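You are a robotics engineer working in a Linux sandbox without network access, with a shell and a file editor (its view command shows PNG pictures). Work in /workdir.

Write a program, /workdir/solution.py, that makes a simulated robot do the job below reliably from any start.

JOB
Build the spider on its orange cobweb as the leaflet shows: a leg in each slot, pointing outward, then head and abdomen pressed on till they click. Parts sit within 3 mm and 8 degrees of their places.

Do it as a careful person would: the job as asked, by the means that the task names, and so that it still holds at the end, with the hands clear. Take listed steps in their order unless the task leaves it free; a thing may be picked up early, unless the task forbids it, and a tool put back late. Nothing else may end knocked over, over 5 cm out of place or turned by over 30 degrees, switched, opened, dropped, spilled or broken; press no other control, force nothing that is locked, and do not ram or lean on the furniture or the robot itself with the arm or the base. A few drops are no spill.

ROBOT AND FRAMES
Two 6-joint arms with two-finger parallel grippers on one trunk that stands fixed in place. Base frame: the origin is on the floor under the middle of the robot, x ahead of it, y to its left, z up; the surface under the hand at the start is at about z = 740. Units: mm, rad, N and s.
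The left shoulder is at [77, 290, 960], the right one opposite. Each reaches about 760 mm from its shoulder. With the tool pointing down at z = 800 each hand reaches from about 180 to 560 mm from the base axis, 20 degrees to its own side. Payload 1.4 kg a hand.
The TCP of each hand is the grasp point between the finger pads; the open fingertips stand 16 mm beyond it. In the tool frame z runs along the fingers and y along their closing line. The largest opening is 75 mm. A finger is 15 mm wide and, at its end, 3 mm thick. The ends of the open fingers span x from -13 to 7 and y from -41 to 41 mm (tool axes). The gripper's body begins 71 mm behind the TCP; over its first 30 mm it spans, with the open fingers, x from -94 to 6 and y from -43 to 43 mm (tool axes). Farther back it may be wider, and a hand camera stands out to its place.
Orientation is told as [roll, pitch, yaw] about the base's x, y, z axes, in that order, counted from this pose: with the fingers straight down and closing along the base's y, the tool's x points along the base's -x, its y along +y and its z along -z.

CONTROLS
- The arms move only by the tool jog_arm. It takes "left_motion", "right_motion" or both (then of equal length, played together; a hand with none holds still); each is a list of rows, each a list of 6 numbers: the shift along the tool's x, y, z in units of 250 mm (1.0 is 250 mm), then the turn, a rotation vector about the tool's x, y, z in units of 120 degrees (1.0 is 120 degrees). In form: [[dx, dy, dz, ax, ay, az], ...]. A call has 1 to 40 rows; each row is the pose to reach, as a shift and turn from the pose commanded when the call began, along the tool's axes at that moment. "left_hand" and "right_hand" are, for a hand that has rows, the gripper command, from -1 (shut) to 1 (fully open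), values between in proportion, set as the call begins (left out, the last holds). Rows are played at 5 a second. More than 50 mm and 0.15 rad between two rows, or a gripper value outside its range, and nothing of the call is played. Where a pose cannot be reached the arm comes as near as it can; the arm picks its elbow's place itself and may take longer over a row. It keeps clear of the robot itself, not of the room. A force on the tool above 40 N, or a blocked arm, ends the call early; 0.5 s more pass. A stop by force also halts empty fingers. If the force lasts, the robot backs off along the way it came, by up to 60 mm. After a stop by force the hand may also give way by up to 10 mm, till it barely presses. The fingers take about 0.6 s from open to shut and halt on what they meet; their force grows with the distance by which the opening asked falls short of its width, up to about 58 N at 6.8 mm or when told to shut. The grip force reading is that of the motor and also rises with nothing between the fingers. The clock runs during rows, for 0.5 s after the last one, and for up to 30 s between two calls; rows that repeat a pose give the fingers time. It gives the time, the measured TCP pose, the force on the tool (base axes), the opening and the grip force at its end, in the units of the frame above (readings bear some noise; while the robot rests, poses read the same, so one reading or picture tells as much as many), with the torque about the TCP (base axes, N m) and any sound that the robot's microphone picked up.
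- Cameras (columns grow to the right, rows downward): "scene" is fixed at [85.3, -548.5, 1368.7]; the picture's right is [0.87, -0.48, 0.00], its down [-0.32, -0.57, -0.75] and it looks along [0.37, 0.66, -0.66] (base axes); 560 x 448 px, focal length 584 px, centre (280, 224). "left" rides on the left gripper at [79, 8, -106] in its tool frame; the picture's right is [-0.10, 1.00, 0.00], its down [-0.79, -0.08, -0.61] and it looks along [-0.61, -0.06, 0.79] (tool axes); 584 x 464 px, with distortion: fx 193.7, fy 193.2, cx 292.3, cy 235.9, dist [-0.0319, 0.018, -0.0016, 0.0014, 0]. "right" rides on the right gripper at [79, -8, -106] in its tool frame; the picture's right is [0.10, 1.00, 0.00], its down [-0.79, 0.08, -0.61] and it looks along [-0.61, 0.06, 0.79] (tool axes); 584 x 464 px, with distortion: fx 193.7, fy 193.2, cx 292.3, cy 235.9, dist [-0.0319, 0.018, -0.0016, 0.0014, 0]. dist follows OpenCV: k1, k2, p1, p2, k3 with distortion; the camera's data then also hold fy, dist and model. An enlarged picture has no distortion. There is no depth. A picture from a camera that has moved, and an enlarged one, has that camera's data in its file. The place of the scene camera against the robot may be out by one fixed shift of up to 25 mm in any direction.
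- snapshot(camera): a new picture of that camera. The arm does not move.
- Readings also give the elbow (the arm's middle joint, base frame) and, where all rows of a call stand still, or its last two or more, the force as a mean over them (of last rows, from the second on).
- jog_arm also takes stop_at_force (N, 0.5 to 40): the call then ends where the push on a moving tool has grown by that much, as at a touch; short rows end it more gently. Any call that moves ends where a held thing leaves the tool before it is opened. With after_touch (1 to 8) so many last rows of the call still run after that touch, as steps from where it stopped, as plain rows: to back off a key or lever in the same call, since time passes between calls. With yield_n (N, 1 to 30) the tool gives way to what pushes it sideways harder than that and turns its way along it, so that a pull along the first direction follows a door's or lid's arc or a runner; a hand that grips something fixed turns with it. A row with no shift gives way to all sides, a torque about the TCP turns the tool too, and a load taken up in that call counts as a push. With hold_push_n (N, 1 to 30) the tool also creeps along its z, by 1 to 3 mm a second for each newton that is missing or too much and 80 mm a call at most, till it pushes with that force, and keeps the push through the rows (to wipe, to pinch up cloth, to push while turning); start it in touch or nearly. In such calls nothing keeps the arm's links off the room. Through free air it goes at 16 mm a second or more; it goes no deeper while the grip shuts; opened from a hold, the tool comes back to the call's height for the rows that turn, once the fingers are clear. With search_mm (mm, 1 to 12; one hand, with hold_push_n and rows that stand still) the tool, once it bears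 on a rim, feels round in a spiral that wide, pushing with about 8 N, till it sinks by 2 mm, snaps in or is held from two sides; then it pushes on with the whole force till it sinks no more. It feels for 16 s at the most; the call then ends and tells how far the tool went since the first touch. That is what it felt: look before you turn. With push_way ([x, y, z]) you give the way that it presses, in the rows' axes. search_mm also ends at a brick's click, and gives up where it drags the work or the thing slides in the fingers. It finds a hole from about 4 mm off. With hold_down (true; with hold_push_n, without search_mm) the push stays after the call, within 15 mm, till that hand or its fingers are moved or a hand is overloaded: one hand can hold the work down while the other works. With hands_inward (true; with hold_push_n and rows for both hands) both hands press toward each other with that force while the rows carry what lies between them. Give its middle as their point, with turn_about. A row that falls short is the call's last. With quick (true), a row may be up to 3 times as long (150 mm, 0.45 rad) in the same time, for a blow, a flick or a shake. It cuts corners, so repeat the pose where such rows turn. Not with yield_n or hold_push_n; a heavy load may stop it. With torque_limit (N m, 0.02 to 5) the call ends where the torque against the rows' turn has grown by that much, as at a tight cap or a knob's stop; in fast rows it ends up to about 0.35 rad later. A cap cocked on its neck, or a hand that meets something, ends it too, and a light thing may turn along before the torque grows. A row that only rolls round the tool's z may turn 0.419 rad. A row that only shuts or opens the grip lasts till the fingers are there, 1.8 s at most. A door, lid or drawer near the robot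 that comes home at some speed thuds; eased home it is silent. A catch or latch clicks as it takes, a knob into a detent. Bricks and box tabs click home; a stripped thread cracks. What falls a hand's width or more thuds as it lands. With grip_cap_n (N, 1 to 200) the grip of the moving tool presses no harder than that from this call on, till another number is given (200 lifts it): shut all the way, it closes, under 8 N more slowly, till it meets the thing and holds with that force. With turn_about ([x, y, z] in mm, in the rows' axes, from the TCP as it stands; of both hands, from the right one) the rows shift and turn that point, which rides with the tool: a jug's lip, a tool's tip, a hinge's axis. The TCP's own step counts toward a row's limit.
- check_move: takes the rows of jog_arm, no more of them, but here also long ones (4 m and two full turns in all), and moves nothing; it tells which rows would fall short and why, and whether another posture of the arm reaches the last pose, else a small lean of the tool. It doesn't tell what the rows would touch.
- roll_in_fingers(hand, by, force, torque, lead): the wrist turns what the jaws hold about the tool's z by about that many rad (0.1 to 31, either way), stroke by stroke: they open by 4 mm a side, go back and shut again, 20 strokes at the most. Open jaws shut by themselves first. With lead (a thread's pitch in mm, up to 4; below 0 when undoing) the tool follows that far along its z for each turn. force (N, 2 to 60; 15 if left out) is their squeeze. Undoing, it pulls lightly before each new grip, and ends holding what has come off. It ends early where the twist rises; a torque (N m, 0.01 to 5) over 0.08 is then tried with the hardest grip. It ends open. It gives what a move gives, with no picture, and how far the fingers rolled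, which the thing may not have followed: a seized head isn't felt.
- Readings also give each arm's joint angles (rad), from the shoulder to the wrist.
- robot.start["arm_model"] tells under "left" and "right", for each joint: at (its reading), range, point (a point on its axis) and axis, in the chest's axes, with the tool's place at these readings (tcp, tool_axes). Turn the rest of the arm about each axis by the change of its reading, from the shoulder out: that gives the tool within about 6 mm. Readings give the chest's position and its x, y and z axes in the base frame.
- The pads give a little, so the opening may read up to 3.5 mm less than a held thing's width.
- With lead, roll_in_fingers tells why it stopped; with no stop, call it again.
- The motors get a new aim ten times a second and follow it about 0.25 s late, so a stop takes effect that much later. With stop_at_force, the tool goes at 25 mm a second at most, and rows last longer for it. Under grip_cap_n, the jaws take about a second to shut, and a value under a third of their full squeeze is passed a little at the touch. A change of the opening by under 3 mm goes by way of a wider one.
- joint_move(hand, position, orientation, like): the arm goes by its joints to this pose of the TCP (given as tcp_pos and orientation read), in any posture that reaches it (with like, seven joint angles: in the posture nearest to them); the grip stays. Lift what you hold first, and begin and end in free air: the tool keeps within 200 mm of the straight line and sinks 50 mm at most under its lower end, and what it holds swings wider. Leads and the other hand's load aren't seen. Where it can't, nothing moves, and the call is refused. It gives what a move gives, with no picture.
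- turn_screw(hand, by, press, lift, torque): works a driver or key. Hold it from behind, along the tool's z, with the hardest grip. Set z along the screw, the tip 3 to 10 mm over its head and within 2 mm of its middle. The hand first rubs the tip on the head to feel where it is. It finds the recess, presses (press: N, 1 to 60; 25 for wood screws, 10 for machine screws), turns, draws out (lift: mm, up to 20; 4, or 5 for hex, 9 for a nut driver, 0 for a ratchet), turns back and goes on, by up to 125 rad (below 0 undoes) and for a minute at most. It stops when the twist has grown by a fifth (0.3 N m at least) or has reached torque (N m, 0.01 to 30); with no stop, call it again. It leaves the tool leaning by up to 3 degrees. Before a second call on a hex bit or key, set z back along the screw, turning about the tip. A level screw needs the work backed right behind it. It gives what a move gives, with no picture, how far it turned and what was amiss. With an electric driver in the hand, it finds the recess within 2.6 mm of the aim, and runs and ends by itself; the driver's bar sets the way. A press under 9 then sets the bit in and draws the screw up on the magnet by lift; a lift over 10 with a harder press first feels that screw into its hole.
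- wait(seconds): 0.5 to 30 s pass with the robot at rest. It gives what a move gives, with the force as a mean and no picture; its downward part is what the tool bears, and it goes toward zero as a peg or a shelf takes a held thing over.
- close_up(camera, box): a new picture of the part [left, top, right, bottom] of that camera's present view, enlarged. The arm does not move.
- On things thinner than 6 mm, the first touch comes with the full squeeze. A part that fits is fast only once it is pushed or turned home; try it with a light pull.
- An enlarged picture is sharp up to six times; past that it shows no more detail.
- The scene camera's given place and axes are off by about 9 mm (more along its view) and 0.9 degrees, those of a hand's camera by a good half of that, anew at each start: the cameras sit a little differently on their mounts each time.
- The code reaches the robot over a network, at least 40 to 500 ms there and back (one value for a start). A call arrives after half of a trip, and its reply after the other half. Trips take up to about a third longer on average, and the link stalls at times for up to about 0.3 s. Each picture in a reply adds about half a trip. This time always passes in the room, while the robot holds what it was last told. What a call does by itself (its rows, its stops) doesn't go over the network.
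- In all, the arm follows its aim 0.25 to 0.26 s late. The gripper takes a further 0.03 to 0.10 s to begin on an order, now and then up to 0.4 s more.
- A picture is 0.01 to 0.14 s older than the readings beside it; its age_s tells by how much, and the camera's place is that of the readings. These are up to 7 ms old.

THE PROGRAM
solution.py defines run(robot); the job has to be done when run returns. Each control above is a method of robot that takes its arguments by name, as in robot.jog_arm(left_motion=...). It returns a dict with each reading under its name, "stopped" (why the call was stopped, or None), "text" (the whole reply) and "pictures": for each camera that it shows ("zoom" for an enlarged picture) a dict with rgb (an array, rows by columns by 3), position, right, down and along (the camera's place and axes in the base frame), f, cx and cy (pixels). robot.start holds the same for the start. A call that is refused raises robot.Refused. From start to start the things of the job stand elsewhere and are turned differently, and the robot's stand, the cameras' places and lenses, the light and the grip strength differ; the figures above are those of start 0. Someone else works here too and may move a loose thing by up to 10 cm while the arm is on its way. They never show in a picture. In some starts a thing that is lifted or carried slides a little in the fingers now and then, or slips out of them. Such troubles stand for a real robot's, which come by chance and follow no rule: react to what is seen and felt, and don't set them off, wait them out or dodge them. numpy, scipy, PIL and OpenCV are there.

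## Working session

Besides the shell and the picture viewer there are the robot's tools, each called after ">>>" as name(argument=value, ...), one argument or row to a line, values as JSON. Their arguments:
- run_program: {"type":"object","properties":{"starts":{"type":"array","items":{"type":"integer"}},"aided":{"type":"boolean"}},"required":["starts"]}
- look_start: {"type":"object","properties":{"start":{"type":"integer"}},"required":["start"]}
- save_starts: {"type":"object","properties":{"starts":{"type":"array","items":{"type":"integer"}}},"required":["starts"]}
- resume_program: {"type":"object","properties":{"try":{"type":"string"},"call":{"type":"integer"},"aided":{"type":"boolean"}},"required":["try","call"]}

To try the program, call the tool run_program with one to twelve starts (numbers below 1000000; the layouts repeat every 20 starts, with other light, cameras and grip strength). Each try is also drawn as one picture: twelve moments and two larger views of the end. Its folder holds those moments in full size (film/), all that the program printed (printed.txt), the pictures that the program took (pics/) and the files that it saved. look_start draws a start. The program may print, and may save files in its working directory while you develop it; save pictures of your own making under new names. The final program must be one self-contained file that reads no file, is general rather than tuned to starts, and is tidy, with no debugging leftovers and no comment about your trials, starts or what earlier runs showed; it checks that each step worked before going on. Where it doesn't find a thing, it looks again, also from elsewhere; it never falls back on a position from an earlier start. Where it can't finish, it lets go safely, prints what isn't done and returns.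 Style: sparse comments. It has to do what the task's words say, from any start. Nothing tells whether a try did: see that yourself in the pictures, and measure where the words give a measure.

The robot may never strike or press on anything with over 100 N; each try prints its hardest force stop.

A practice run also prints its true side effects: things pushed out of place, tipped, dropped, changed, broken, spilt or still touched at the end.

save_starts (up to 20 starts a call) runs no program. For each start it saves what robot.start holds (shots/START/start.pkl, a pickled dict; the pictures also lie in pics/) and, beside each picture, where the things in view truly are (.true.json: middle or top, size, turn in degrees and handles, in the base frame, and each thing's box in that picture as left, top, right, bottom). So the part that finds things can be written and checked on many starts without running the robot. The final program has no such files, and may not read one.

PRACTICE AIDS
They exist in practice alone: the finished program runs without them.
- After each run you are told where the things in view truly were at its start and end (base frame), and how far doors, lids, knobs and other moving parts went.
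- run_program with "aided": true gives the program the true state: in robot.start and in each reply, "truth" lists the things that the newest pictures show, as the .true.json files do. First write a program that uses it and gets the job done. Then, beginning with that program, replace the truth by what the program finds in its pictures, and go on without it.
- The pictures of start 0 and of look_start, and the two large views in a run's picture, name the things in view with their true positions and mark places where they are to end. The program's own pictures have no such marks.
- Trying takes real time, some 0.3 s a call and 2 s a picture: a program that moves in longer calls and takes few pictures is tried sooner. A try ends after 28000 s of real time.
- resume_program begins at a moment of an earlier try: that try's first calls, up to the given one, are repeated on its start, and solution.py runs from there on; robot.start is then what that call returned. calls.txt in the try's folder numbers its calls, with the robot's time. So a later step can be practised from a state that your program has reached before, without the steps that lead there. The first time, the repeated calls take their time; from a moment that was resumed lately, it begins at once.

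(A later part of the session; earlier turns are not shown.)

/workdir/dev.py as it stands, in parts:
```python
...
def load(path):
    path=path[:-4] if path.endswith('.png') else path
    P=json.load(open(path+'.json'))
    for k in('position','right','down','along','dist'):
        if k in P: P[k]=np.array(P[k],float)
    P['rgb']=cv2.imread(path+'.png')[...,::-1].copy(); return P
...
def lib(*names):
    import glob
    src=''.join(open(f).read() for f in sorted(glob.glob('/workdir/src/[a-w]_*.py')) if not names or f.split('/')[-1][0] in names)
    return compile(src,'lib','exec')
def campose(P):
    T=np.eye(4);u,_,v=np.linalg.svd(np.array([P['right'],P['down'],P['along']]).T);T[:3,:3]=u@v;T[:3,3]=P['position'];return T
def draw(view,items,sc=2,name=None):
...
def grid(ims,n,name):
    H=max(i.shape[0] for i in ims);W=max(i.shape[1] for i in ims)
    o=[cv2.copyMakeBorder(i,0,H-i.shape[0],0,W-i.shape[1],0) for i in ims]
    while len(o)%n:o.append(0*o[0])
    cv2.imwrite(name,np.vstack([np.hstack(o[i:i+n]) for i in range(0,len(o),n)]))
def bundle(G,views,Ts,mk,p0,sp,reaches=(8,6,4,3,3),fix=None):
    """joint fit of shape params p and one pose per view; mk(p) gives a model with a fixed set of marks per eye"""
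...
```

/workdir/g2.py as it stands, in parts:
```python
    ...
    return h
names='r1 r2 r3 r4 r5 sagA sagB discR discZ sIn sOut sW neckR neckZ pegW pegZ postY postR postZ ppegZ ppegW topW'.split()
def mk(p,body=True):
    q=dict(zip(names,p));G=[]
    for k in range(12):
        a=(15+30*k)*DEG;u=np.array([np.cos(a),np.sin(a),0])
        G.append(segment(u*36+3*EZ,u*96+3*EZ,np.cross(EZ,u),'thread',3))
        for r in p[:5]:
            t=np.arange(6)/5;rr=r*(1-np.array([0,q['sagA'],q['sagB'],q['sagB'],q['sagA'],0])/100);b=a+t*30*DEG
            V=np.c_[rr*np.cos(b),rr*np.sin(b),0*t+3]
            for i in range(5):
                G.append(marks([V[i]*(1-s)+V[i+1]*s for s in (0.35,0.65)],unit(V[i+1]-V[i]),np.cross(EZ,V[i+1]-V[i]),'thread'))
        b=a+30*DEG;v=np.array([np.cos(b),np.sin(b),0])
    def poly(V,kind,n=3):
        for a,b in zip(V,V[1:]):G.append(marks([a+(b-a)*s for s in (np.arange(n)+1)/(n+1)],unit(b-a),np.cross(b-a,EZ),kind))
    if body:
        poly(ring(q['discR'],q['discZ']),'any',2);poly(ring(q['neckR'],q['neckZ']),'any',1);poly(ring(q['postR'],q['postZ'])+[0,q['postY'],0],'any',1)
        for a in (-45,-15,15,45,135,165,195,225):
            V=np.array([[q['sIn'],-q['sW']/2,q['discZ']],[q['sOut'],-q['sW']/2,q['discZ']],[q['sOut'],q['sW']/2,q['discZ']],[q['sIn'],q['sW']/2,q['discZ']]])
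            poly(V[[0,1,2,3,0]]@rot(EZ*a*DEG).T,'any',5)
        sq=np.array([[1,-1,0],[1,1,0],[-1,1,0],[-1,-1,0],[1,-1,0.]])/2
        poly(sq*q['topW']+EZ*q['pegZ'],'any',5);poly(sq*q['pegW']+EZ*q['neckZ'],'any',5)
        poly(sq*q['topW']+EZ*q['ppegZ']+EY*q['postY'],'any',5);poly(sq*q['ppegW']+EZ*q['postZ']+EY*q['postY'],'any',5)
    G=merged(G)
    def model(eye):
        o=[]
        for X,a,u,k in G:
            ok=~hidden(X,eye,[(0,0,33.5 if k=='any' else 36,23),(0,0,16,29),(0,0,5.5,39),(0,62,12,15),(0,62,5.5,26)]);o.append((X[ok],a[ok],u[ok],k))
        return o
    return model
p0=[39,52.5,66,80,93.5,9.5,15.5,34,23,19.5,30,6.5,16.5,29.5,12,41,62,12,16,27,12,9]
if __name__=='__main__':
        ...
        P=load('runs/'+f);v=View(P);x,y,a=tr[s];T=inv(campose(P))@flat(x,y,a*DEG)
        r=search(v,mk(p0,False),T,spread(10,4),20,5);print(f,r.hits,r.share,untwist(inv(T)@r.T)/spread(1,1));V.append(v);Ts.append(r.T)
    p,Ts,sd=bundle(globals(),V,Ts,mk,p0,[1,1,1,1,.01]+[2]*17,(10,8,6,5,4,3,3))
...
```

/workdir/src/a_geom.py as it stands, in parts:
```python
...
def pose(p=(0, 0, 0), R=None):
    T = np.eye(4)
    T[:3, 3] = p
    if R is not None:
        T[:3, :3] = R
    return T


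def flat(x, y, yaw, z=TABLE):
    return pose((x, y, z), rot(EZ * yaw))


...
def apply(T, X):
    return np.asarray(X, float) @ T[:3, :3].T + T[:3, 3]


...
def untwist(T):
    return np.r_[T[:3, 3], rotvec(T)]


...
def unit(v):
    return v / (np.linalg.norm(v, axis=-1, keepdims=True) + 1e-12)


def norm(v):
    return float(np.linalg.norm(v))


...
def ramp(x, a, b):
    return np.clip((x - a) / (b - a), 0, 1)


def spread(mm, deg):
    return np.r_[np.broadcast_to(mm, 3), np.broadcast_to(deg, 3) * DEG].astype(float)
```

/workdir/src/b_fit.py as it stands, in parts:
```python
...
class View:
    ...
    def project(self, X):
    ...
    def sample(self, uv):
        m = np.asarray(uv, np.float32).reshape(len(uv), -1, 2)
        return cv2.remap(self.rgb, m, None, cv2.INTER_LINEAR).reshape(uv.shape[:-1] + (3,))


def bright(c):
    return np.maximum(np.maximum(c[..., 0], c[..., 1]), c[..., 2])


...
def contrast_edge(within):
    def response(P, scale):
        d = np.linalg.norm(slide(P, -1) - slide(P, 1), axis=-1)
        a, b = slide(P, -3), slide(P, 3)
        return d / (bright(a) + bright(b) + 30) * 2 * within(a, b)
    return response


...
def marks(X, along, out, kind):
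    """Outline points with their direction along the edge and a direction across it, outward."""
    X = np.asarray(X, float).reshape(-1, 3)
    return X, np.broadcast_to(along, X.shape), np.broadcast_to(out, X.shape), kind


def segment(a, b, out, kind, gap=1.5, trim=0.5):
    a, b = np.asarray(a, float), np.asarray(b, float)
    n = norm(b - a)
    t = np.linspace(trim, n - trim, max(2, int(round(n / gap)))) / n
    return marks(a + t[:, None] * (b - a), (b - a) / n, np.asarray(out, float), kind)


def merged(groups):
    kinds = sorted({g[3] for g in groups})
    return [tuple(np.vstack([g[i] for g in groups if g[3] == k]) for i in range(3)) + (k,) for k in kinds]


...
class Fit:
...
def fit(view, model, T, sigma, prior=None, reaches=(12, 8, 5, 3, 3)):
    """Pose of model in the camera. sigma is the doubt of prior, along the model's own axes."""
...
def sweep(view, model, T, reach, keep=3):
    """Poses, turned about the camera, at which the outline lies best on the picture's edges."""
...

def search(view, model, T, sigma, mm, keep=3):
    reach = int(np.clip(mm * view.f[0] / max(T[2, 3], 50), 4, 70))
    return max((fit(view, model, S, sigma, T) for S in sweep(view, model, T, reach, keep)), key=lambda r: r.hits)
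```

View /workdir/pics/a.png

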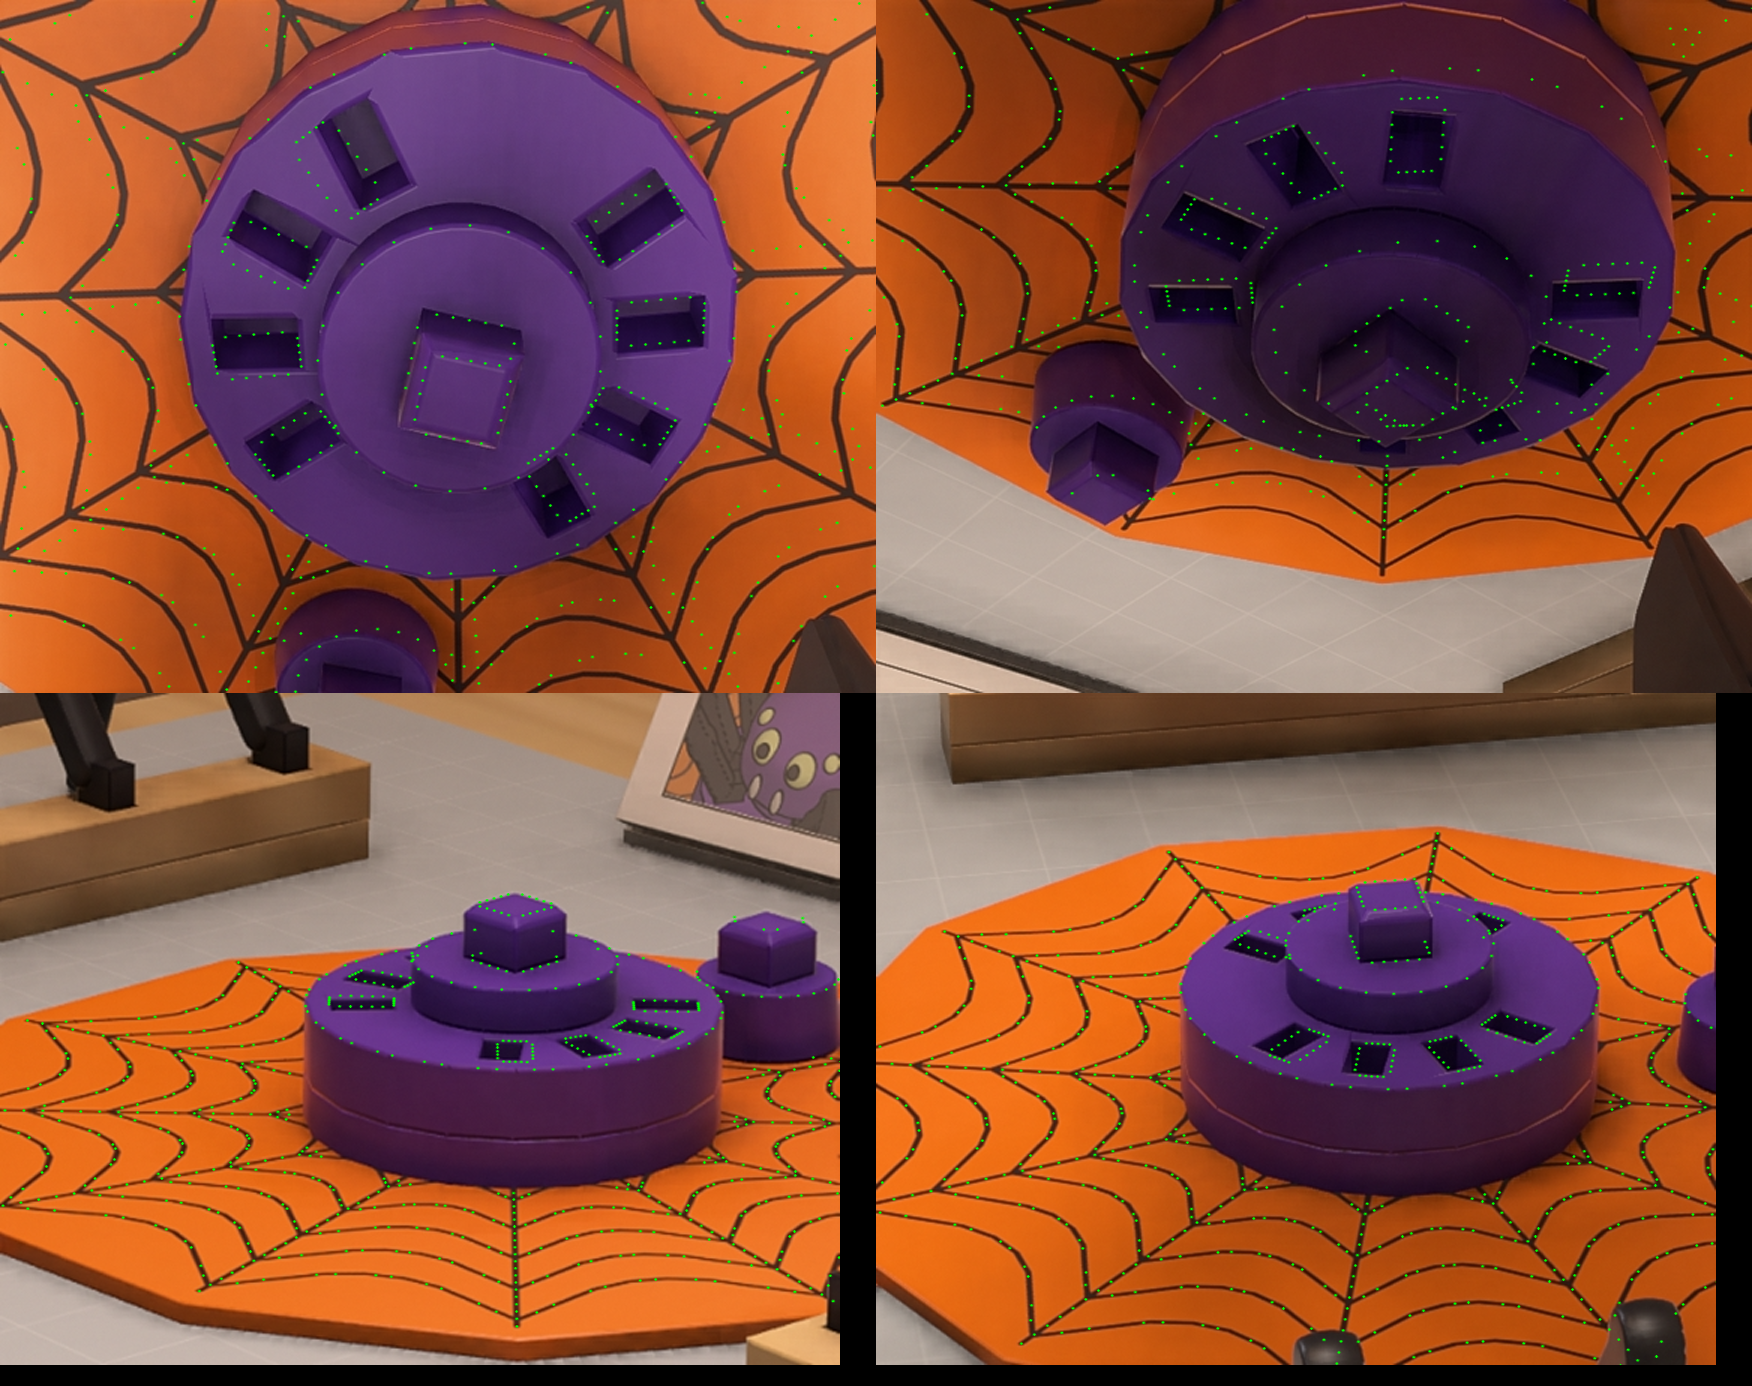

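```bash
cd /workdir; python3 - <<'E'
s=open('src/b_fit.py').read()
i=s.index('def search(')
s=s[:i]+'''def search(view, model, T, sigma, mm, turns=(0,), keep=2, enough=2.0):
    """Like fit, from a guess that may be mm off and turned by any of turns (degrees)."""
    reach = int(np.clip(mm * view.f[0] / max(norm(T[:3, 3]), 50), 4, 90))
    best = Fit(T)
    for turn in turns:
        for S in sweep(view, model, T @ flat(0, 0, turn * DEG, 0), reach, keep):
            best = max(best, fit(view, model, S, sigma, T), key=lambda r: r.hits)
            if best.share > enough:
                return best
    return best

'''
open('src/b_fit.py','w').write(s)
s=open('g2.py').read()
s=s.replace("ppegW topW'","ppegW topW a1 a2 a3 a4'").replace("for a in (-45,-15,15,45,135,165,195,225):","for a in (q['a1'],q['a2'],q['a3'],q['a4'],180-q['a1'],180-q['a2'],180-q['a3'],180-q['a4']):")
s=s.replace("p0=[39,52.5,66,80,93.5,9.5,15.5,34,23,19.5,30,6.5,16.5,29.5,12,41,62,12,16,27,12,9]","p0=[40.07,53.43,66.79,80.14,93.5,11.3,17,34.3,22.5,19.6,30.2,6.5,17,30.1,12,40,62,12.2,14.3,24.2,12,9.5,-48,-16,16,48]").replace("[2]*17","[2]*21")
s=s.replace("spread(10,4),20,5)","spread(10,4),15,(0,-4,4),3)").replace("(0,0,5.5,39),(0,62,12,15),(0,62,5.5,26)","(0,0,5.,39),(0,62,11.5,14.3),(0,62,5.,24)")
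open('g2.py','w').write(s)
E
time python3 g2.py
```

```text
004_start0/pics/047_zoom 242.761474609375 0.9595315201951581 [-0.92 -6.81 13.67 -0.13  0.65 -4.56]
004_start0/pics/048_zoom 259.7701110839844 0.40525758359435937 [-0.63 -7.28  9.71 -4.45 -3.52 -4.66]
004_start0/pics/052_zoom 227.06329345703125 0.9344168455021862 [-1.48 -7.06 14.67 -0.21  0.77 -4.47]
006_start0/pics/005_zoom 75.0 0.31512605042016806 [ 0.86 -6.52  8.25 -0.72  1.62 -4.01]
006_start0/pics/006_zoom 336.3294677734375 0.5338562980530754 [ 2.79 -8.52  9.21 -0.61  2.48 -4.21]
006_start0/pics/019_zoom 61.22739791870117 0.16028114638403448 [-5.66  1.54 -1.5   0.87  4.37 -2.84]
003_start9/pics/001_zoom 369.0833435058594 0.8294007719232795 [11.39  8.77  3.95 -0.41  0.77 -0.68]
003_start2/pics/001_zoom 444.97735595703125 0.9044255202378684 [ 6.08 13.77  8.68  0.14  0.74  0.2 ]
003_start5/pics/001_zoom 45.0 0.10067114093959731 [-0.79 -1.73 -4.71  1.3   0.98 -0.81]
10 inl 3986.0 of 6295 rms 0.302
8 inl 4294.0 of 6292 rms 0.279
6 inl 4336.0 of 6284 rms 0.277
5 inl 4359.0 of 6286 rms 0.273
4 inl 4376.0 of 6275 rms 0.27
3 inl 4393.0 of 6271 rms 0.266
3 inl 4389.0 of 6275 rms 0.266
r1 40.14 0.057; r2 53.43 0.029; r3 66.79 0.032; r4 80.14 0.036; r5 93.5 0.01; sagA 11.59 0.095; sagB 16.91 0.062; discR 34.23 0.037; discZ 22.62 0.029; sIn 19.6 0.028; sOut 30.12 0.032; sW 6.52 0.03; neckR 17.11 0.036; neckZ 30.17 0.048; pegW 11.79 0.092; pegZ 39.13 0.058; postY 61.68 0.089; postR 12.11 0.048; postZ 14.51 0.07; ppegZ 23.58 0.076; ppegW 11.51 0.156; topW 9.57 0.07; a1 -49.98 0.066; a2 -18.05 0.073; a3 13.98 0.077; a4 46.0 0.072; 
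real	0m19.137s
user	0m22.822s
sys	0m0.232s
```

View /workdir/pics/a.png

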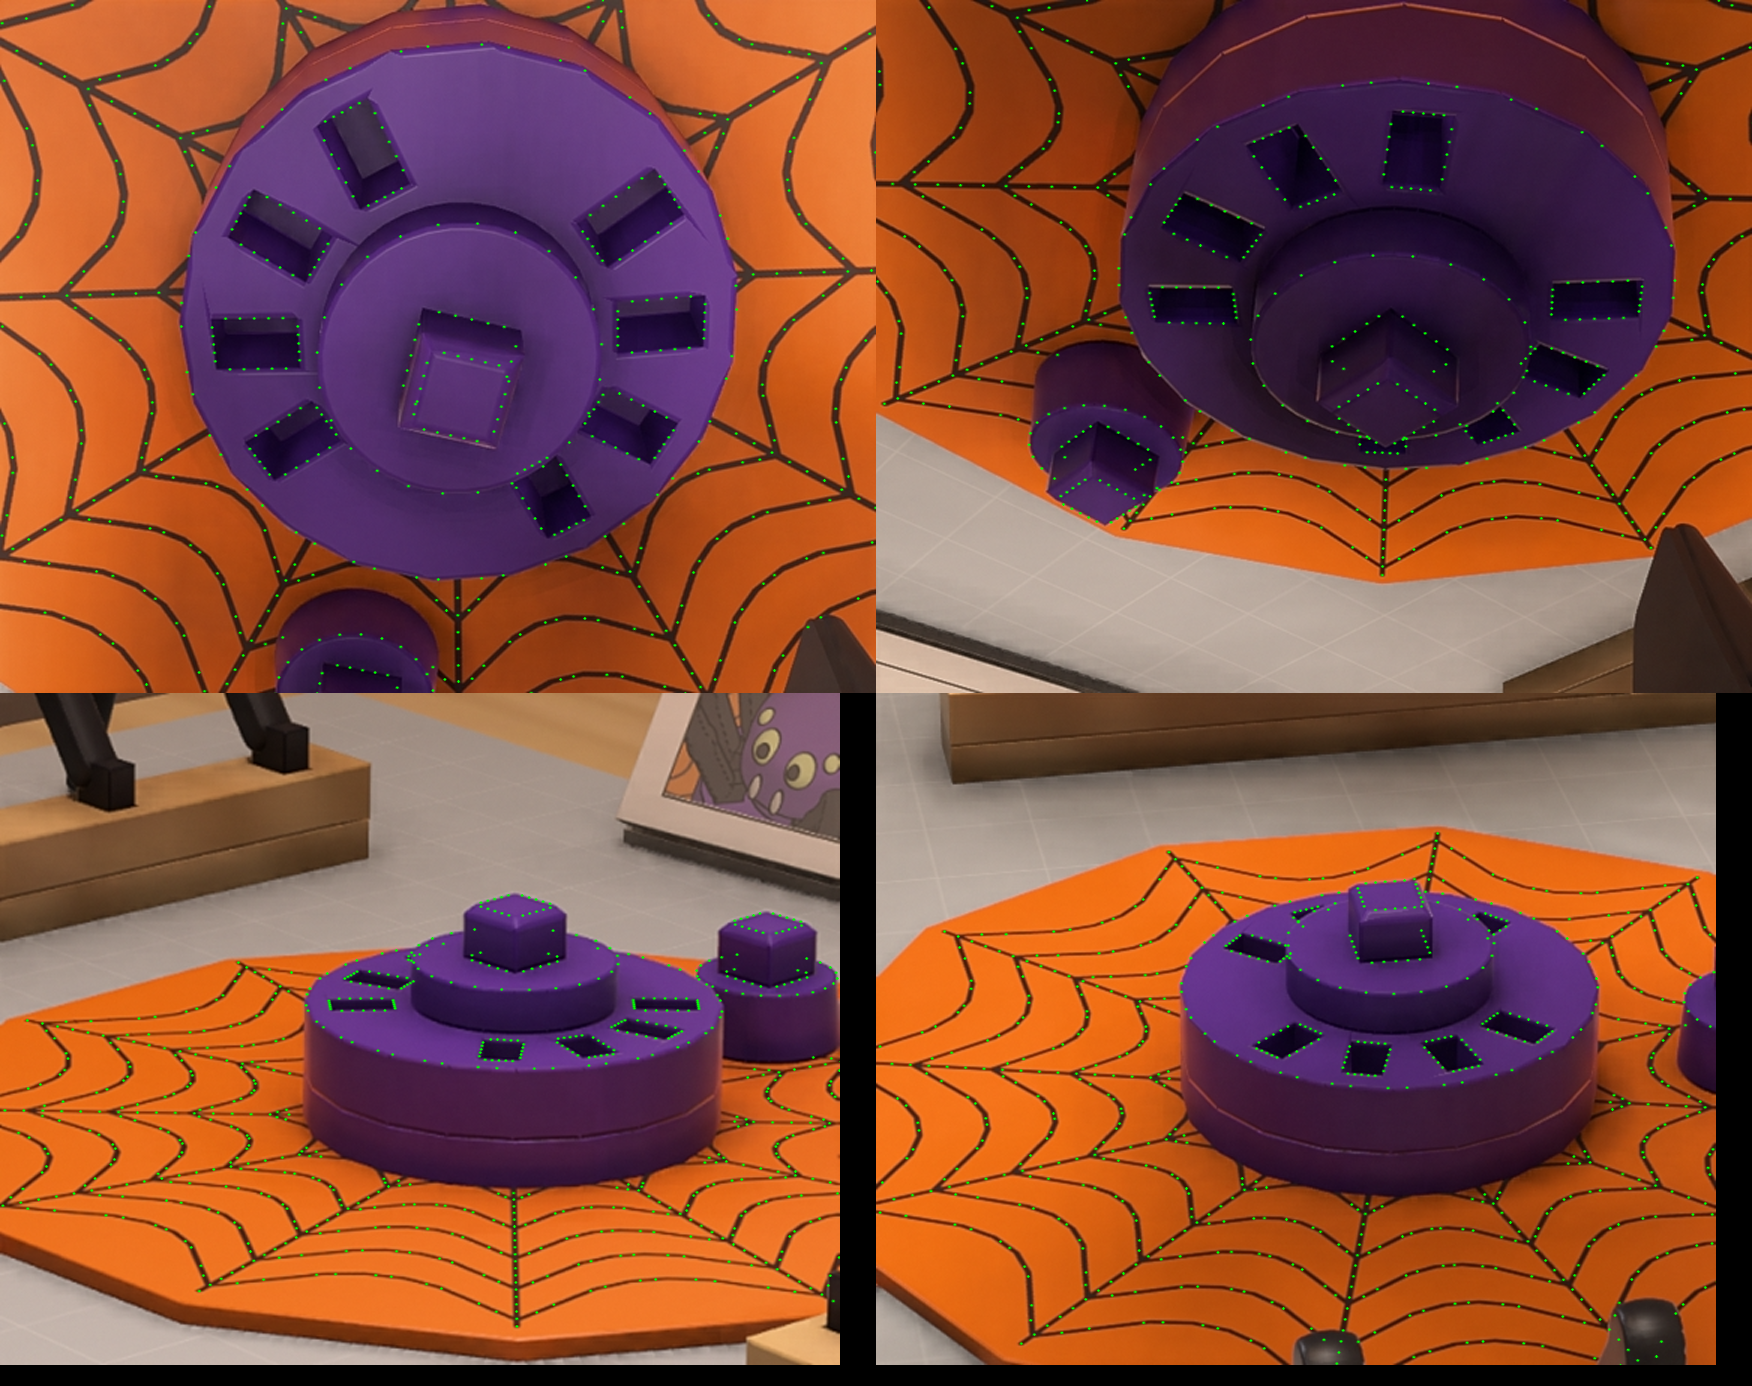

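```bash
cd /workdir; cat > g3.py <<'E'
from dev import *
import g2
exec(lib('a','b'))
p=np.array([40.14,53.43,66.79,80.14,93.5,11.6,16.9,34.23,22.62,19.6,30.12,6.52,17.1,30.17,11.8,39.13,61.68,12.1,14.5,23.6,11.8,9.6,-50,-18,14,46])
P=load('runs/003_start9/pics/001_zoom');v=View(P);W=flat(490,-26,-86*DEG,741.3)
r=search(v,g2.mk(p),inv(campose(P))@W,spread(10,4),15);print(r.share)
T=r.T.copy();T[:3,3]*=1.0055;Cw=T@inv(W)
ims=[]
for f,y,sg in(('002',124,1),('003',-160,-1)):
    v=View(load(f'runs/003_start9/pics/{f}_zoom'))
    U,Z=np.meshgrid(np.arange(900)/10-15,75-np.arange(850)/10)
    X=np.stack([0*U+438,y+sg*U,740+Z],-1);im=v.sample(v.project(apply(Cw,X)));im=(255*(im/255)**0.6).astype(np.uint8)
    for k in range(-10,75,10):
        cv2.line(im,((k+15)*10,0),((k+15)*10,850),(0,255,255),1);cv2.putText(im,str(k),((k+15)*10,12),0,.5,(0,255,0))
        cv2.line(im,(0,(75-k)*10),(900,(75-k)*10),(0,255,255),1);cv2.putText(im,str(k),(0,(75-k)*10),0,.5,(0,255,0))
    ims.append(im[...,::-1])
grid(ims,2,'pics/a.png')
E
python3 g3.py
```

```text
0.8010521782769098
```

View /workdir/pics/a.png

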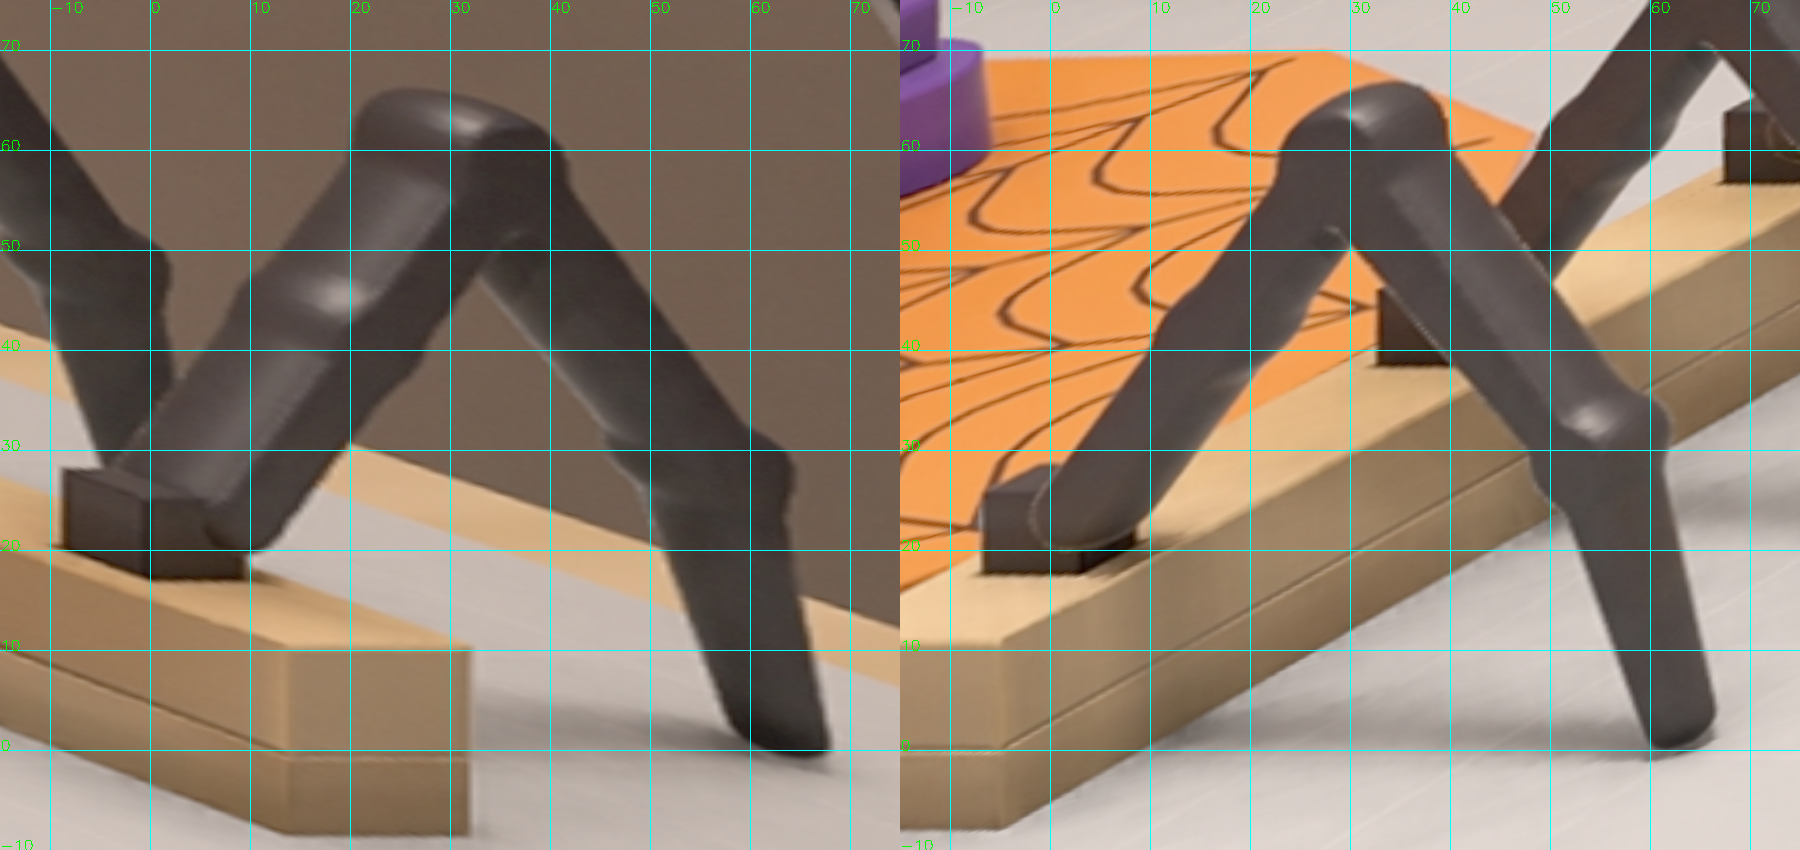

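```bash
cd /workdir; cat > g4.py <<'E'
from dev import *
from scipy.spatial import ConvexHull
exec(lib('a','b'))
def wood(c):
    r,g,b=c[...,0]+3,c[...,1],c[...,2]
    return ramp(b/r,0.72,0.62)*ramp(r,50,70)*ramp(g/r,0.5,0.58)
EDGES['wood']=contrast_edge(lambda a,b: wood(a)*ramp(bright(b),50,70))
class Solid:
    def __init__(s,V,gap=1.5):
        H=ConvexHull(V);s.planes=H.equations;s.edges=[]
        for i,(tri,nb) in enumerate(zip(H.simplices,H.neighbors)):
            for k,j in enumerate(nb):
                if j>i and H.equations[i,:3]@H.equations[j,:3]<0.999:
                    a,b=V[np.sort(np.delete(tri,k))]
                    if norm(a-b)>2: s.edges.append((a,b,H.equations[i,:3],H.equations[j,:3]))
        s.edges.sort(key=lambda e:tuple(np.round(np.r_[e[0],e[1]]*0.77+.1)));s.gap=gap
    def outline(s,eye,kind,crease=None):
        G=[]
        for a,b,m,n in s.edges:
            v=unit(eye-a);p,q=m@v,n@v
            if p*q<0: G.append(segment(a,b,m+n,kind,s.gap,1.0))
            elif crease and min(p,q)>0.1 and m@n<0.3: G.append(segment(a,b,m+n,crease,s.gap,1.0))
        return G
    def depth(s,X): return (X@s.planes[:,:3].T+s.planes[:,3]).max(-1)
def box(x,y,z): return np.array(list(itertools.product(x,y,z)),float)
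names='tx ty tz0 tz1 ch chz hx hz kx kz ax az fx fz rf0 rf1 rk rt0 rt1 rs0 rs1 bf bk bt bs0 bs1 rho rw rh re'.split()
p0=[4.6,3,8.5,27.5,0.6,1.0, 3,24,31,60,55,29,63,2.6, 4.4,4.4,5,4,3.8,3.7,2.6, 3.6,3.7,3.5,3.3,2.5,2.2, 9,18.5,14]
def legparts(q):
    P=lambda a:np.array([q[a+'x'],0,q[a+'z']])
    limbs=[(P('h'),P('k'),q['rf0'],q['rf1'],q['bf'],q['bf'],np.r_[np.linspace(.1,.4,10),np.linspace(.68,.85,5)]),
      (P('k'),P('a'),q['rt0'],q['rt1'],q['bt'],q['bt'],np.linspace(.2,.82,12)),(P('a'),P('f'),q['rs0'],q['rs1'],q['bs0'],q['bs1'],np.linspace(.25,.95,10))]
    knobs=[(P('k'),q['rk'],q['bk']),(P('f'),q['rs1'],q['bs1'])]
    tab=Solid(np.vstack([box((-q['tx'],q['tx']),(-q['ty'],q['ty']),(q['tz0']+q['chz'],q['tz1'])),box((q['ch']-q['tx'],q['tx']-q['ch']),(q['ch']-q['ty'],q['ty']-q['ch']),(q['tz0'],))]),1.1)
    return limbs,knobs,tab
def support(m,r,b,rho):
    r=np.reshape(r,(-1,1));b=np.reshape(b,(-1,1))
    return (r-rho)*m*[1,0,1]/np.sqrt(1.003-m[:,1:2]**2)+(b-rho)*np.tanh(m[:,1:2]*20)*EY+rho*m
def legmodel(q):
    limbs,knobs,tab=legparts(q);rho=q['rho']
    def depth(X):
        d=tab.depth(X)
        for a,b,r0,r1,b0,b1,_ in limbs:
            Y=X*[1,0,1]-a;t=np.clip(Y@(b-a)/((b-a)@(b-a)),0,1)
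            u=np.linalg.norm(Y-t[...,None]*(b-a),axis=-1)-(r0+t*(r1-r0))+rho;w=np.abs(X[...,1])-(b0+t*(b1-b0))+rho
            d=np.minimum(d,np.hypot(np.maximum(u,0),np.maximum(w,0))-rho)
        return d
    def model(eye):
        G=tab.outline(eye,'black')
        for a,b,r0,r1,b0,b1,t in limbs:
            C=a+t[:,None]*(b-a);m=unit(np.cross(b-a,eye-C))
            for s in (m,-m): G.append(marks(C+support(s,r0+t*(r1-r0),b0+t*(b1-b0),rho),unit(b-a),s,'black'))
        for c,r,b in knobs:
            v=unit(eye-c);e=unit(np.cross(v,EY+.01));a=np.arange(16)[:,None]*np.pi/8;m=np.cos(a)*e+np.sin(a)*np.cross(v,e)
            G.append(marks(c+support(m,r,b,rho),np.cross(v,m),m,'black'))
        return merged(G)
    return model,depth
def clear(G,eye,depth,span=np.arange(-70,70,2.),lim=-0.3):
    o=[]
    for X,a,u,k in G:
        ok=depth(X[:,None]+span[None,:,None]*unit(eye-X)[:,None]).min(1)>lim;o.append((X[ok],a[ok],u[ok],k))
    return o
def mk(p):
    q=dict(zip(names,p));leg,depth=legmodel(q);rack=Solid(box((-q['rw'],q['rw']),(-63-q['re'],63+q['re']),(0,q['rh'])),3.3)
    def model(eye):
        G=[g for g in rack.outline(eye,'wood','wood') if g[0][:,2].max()>1]
        for y in (-63,-21,21,63):
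            e=eye-y*EY
            G+=[(X+y*EY,a,u,k) for X,a,u,k in clear(clear(leg(e),e,depth),e,rack.depth if 0 else (lambda Y:rack.depth(Y+y*EY)),np.arange(0,70,2.))]
        return merged(G)
    return model
def mk1(p):
    leg,depth=legmodel(dict(zip(names,p)))
    return lambda eye:clear(leg(eye),eye,depth)
if __name__=='__main__':
    L=[('005_start0/pics/%03d_zoom'%k,(401,-160,-90),(0,7,-13)) for k in (5,6,11,12,16,17,22,26,31)]
    L+=[('003_start9/pics/002_zoom',(501,124,90),(-8,7,-3)),('003_start9/pics/003_zoom',(501,-160,-90),(-8,7,-3)),('003_start2/pics/002_zoom',(401,124,90),(-14,5,-9)),('003_start2/pics/003_zoom',(401,-160,-90),(-14,5,-9))]
    V=[];Ts=[];m=mk(p0)
    for f,(x,y,a),d in L:
        P=load('runs/'+f);v=View(P);T=inv(campose(P))@flat(x,y,a*DEG)
        if '005' in f[:3]:
            C=campose(P);T=inv(pose(C[:3,3]+d,rot(EZ*4.5*DEG)@C[:3,:3]))@flat(x,y,a*DEG)
        r=search(v,m,T,spread(10,3),18,(0,),4);r=fit(v,m,r.T,spread(10,3),T,(20,14,10,6,3));print(f,r.hits,r.share,untwist(inv(T)@r.T)/spread(1,1));V.append(v);Ts.append(r.T)
    import pickle;pickle.dump((V,Ts),open('/tmp/legv.pkl','wb'))
    grid([draw(v,[(m,T)],0.8) for v,T in zip(V,Ts)],4,'pics/a.png')
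E
time python3 g4.py
```

```text
005_start0/pics/005_zoom 175.9792022705078 0.4170123276552318 [-18.43  -9.71  -6.02  -0.16   2.07   0.52]
005_start0/pics/006_zoom 283.7303466796875 0.5021776047428097 [-18.29  -9.85  -5.48   0.07   1.71   0.39]
005_start0/pics/011_zoom 98.98191833496094 0.4360436931055548 [-13.84  29.15  -6.7   -0.85   0.92   1.08]
005_start0/pics/012_zoom 273.8644714355469 0.49884238877148795 [-12.23 -12.4   -4.94  -0.     1.25   0.14]
005_start0/pics/016_zoom 161.21633911132812 0.4741657032686121 [-21.3   -1.21  -6.43   0.69   1.72   0.69]
005_start0/pics/017_zoom 364.0691223144531 0.6583528432449424 [-21.02  -0.46  -6.34   0.76   1.57   0.64]
005_start0/pics/022_zoom 79.70923614501953 0.34960191291675236 [-15.96   5.64  -3.18  -0.28   2.22   0.53]
005_start0/pics/026_zoom 112.810302734375 0.5013791232638889 [-14.95   5.31  -2.02  -0.66   1.89   0.65]
005_start0/pics/031_zoom 103.0 0.4256198347107438 [-14.56   5.11  -2.32  -0.4    1.2    0.75]
003_start9/pics/002_zoom 124.58308410644531 0.4885611141429228 [ -5.01 -15.84   2.38  -0.05  -1.91  -1.81]
003_start9/pics/003_zoom 185.45306396484375 0.5094864394638564 [ 6.33 12.54 -1.02 -0.37  1.28 -0.69]
003_start2/pics/002_zoom 106.10104370117188 0.4694736446954508 [ -5.25 -14.04   7.75   1.23  -0.61  -0.06]
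003_start2/pics/003_zoom 109.51803588867188 0.4563251495361328 [ 8.45 12.07  7.25 -0.63  0.24  0.44]
real	0m26.908s
user	0m25.581s
sys	0m0.408s
```

View /workdir/pics/a.png

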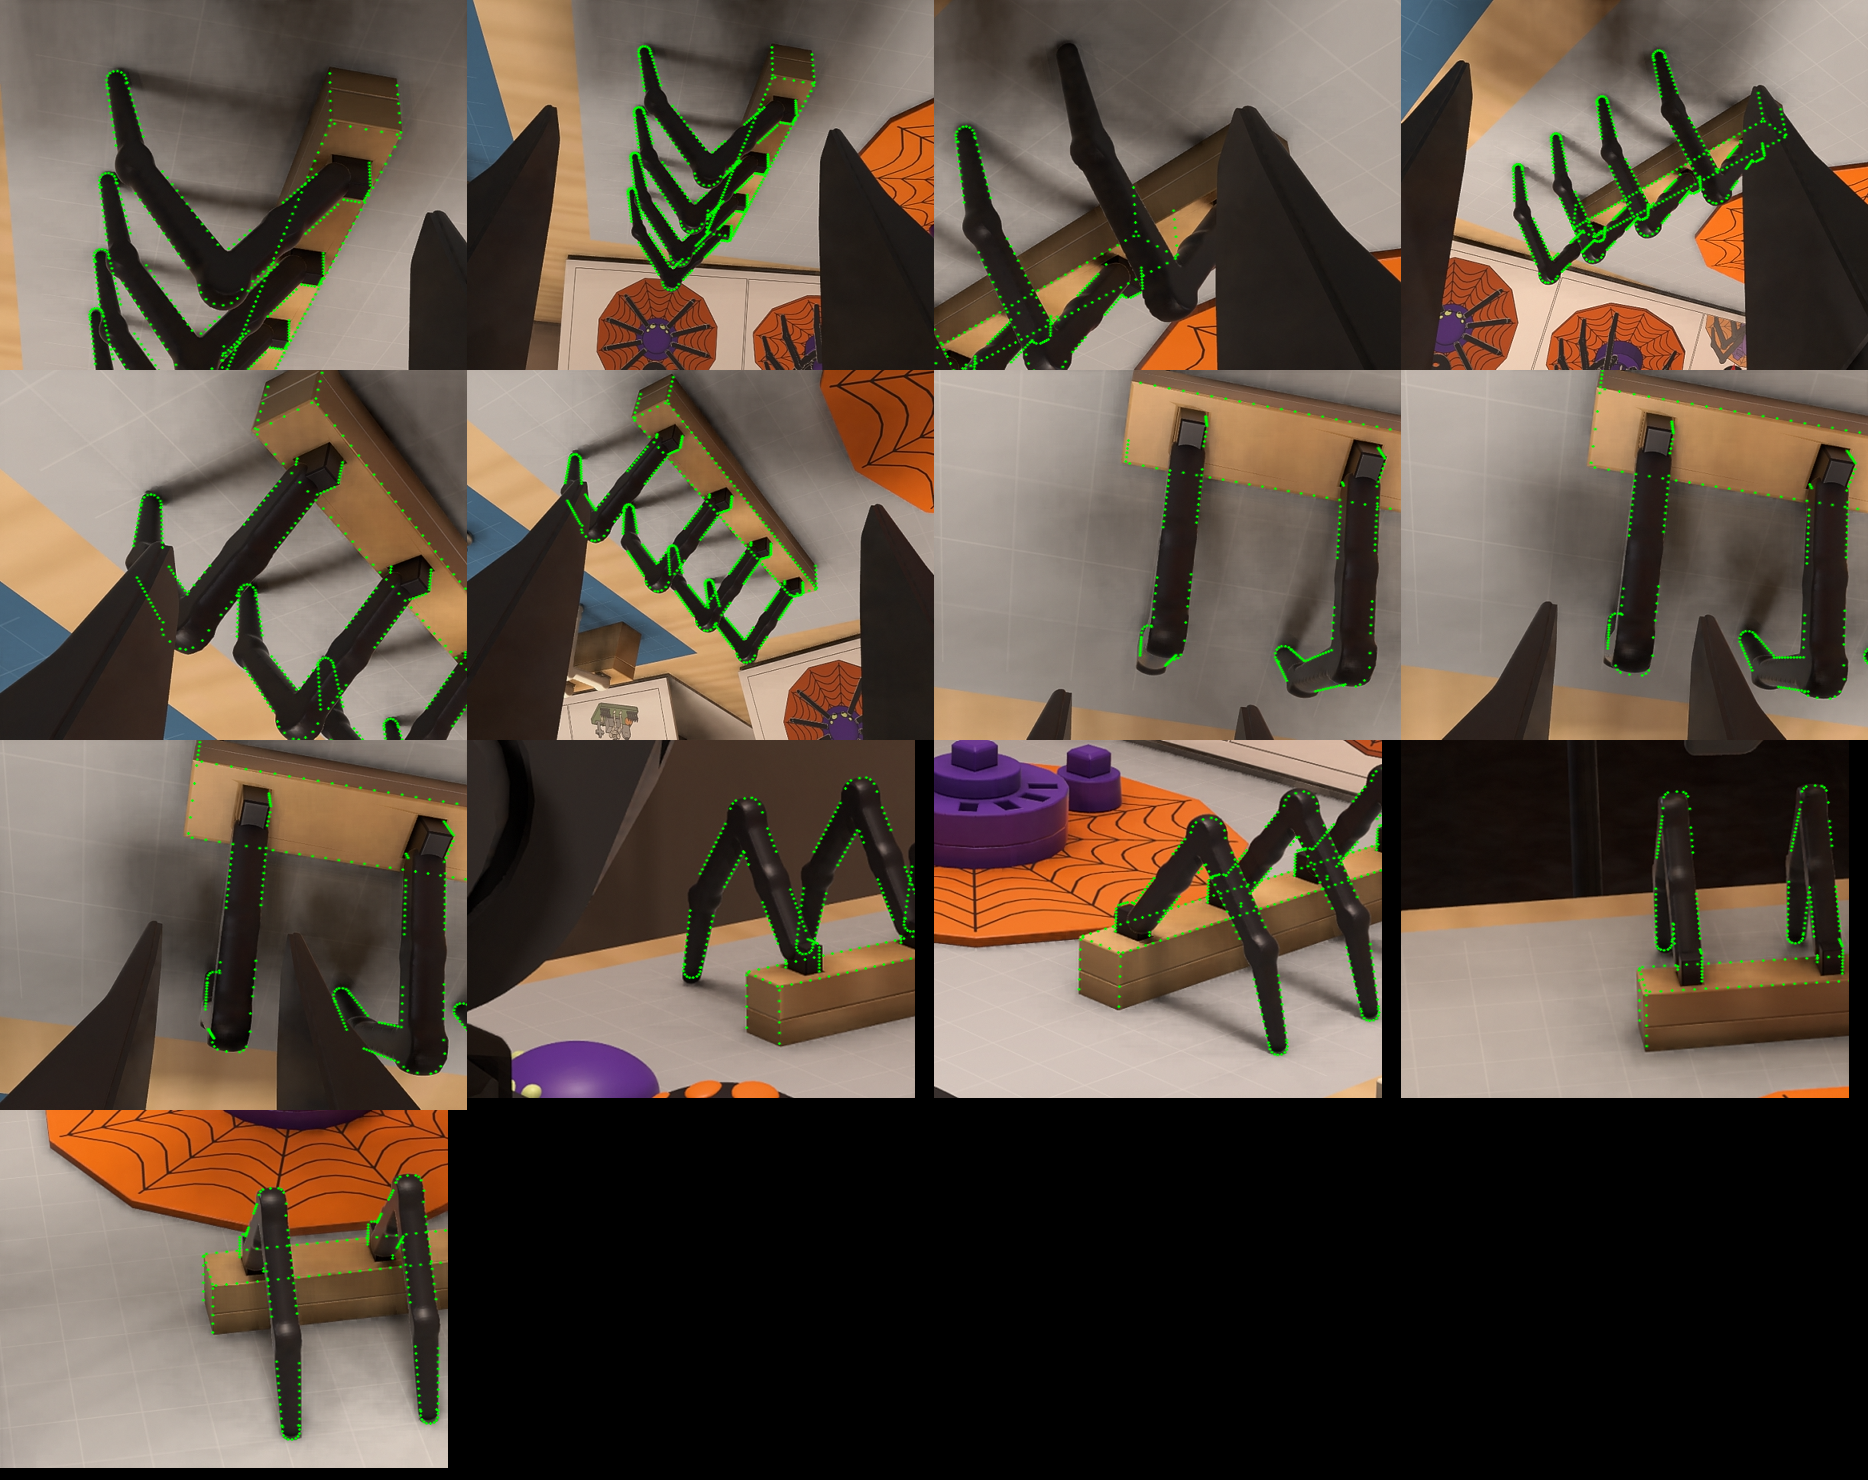

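```bash
cd /workdir; sed -i "s/G=\[g for g in rack.outline(eye,'wood','wood') if g\[0\]\[:,2\].max()>1\]/G=rack.outline(eye,'wood','wood')/" g4.py; cat > g5.py <<'E'
from g4 import *
import pickle,dev
V,Ts=pickle.load(open('/tmp/legv.pkl','rb'))
p,Ts,sd=bundle(globals(),V,Ts,mk,p0,[.3]*6+[1.5]*24,(8,5,3))
print([(n,round(a,2),round(b,2)) for n,a,b in zip(names,p.tolist(),sd.tolist())])
W=flat(387,-26,49*DEG,855)@pose((-30,0,-32));m=mk1(p)
V2=[];T2=[]
for k in (48,55,56,51):
    P=load('runs/005_start0/pics/%03d_zoom'%k);v=View(P);T=inv(campose(P))@W
    if k==56: T=T2[-1]
    else:
        r=search(v,m,T,spread(8,3),25,(0,),5);T=fit(v,m,r.T,spread(8,3),T,(14,10,6,3)).T;print(k,r.hits,r.share)
    V2.append(v);T2.append(T)
pickle.dump((p,V,Ts,V2,T2),open('/tmp/legv2.pkl','wb'))
grid([draw(v,[(m,T)],1.3) for v,T in zip(V2,T2)],2,'pics/a.png')
E
time python3 g5.py
```

```text
8 inl 3293.0 of 4870 rms 0.284
5 inl 3385.0 of 4802 rms 0.265
3 inl 3407.0 of 4809 rms 0.258
[('tx', 4.84, 0.04), ('ty', 3.01, 0.03), ('tz0', 8.5, 0.3), ('tz1', 26.68, 0.06), ('ch', 0.6, 0.3), ('chz', 1.0, 0.3), ('hx', 3.3, 0.91), ('hz', 23.78, 1.2), ('kx', 30.23, 0.08), ('kz', 59.36, 0.09), ('ax', 53.99, 0.09), ('az', 29.27, 0.17), ('fx', 61.68, 0.05), ('fz', 2.2, 0.12), ('rf0', 3.92, 0.04), ('rf1', 3.97, 0.05), ('rk', 5.77, 0.06), ('rt0', 4.36, 0.06), ('rt1', 3.08, 0.06), ('rs0', 3.14, 0.07), ('rs1', 2.35, 0.01), ('bf', 4.25, 0.03), ('bk', 4.42, 0.07), ('bt', 4.0, 0.05), ('bs0', 3.94, 0.07), ('bs1', 3.01, 0.04), ('rho', 2.52, 0.08), ('rw', 9.05, 0.02), ('rh', 18.49, 0.04), ('re', 14.88, 0.04)]
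48 95.0 0.6737588652482269
55 96.0 0.676056338028169
51 57.87876892089844 0.6652732059873384
real	1m10.811s
user	1m7.075s
sys	0m4.072s
```

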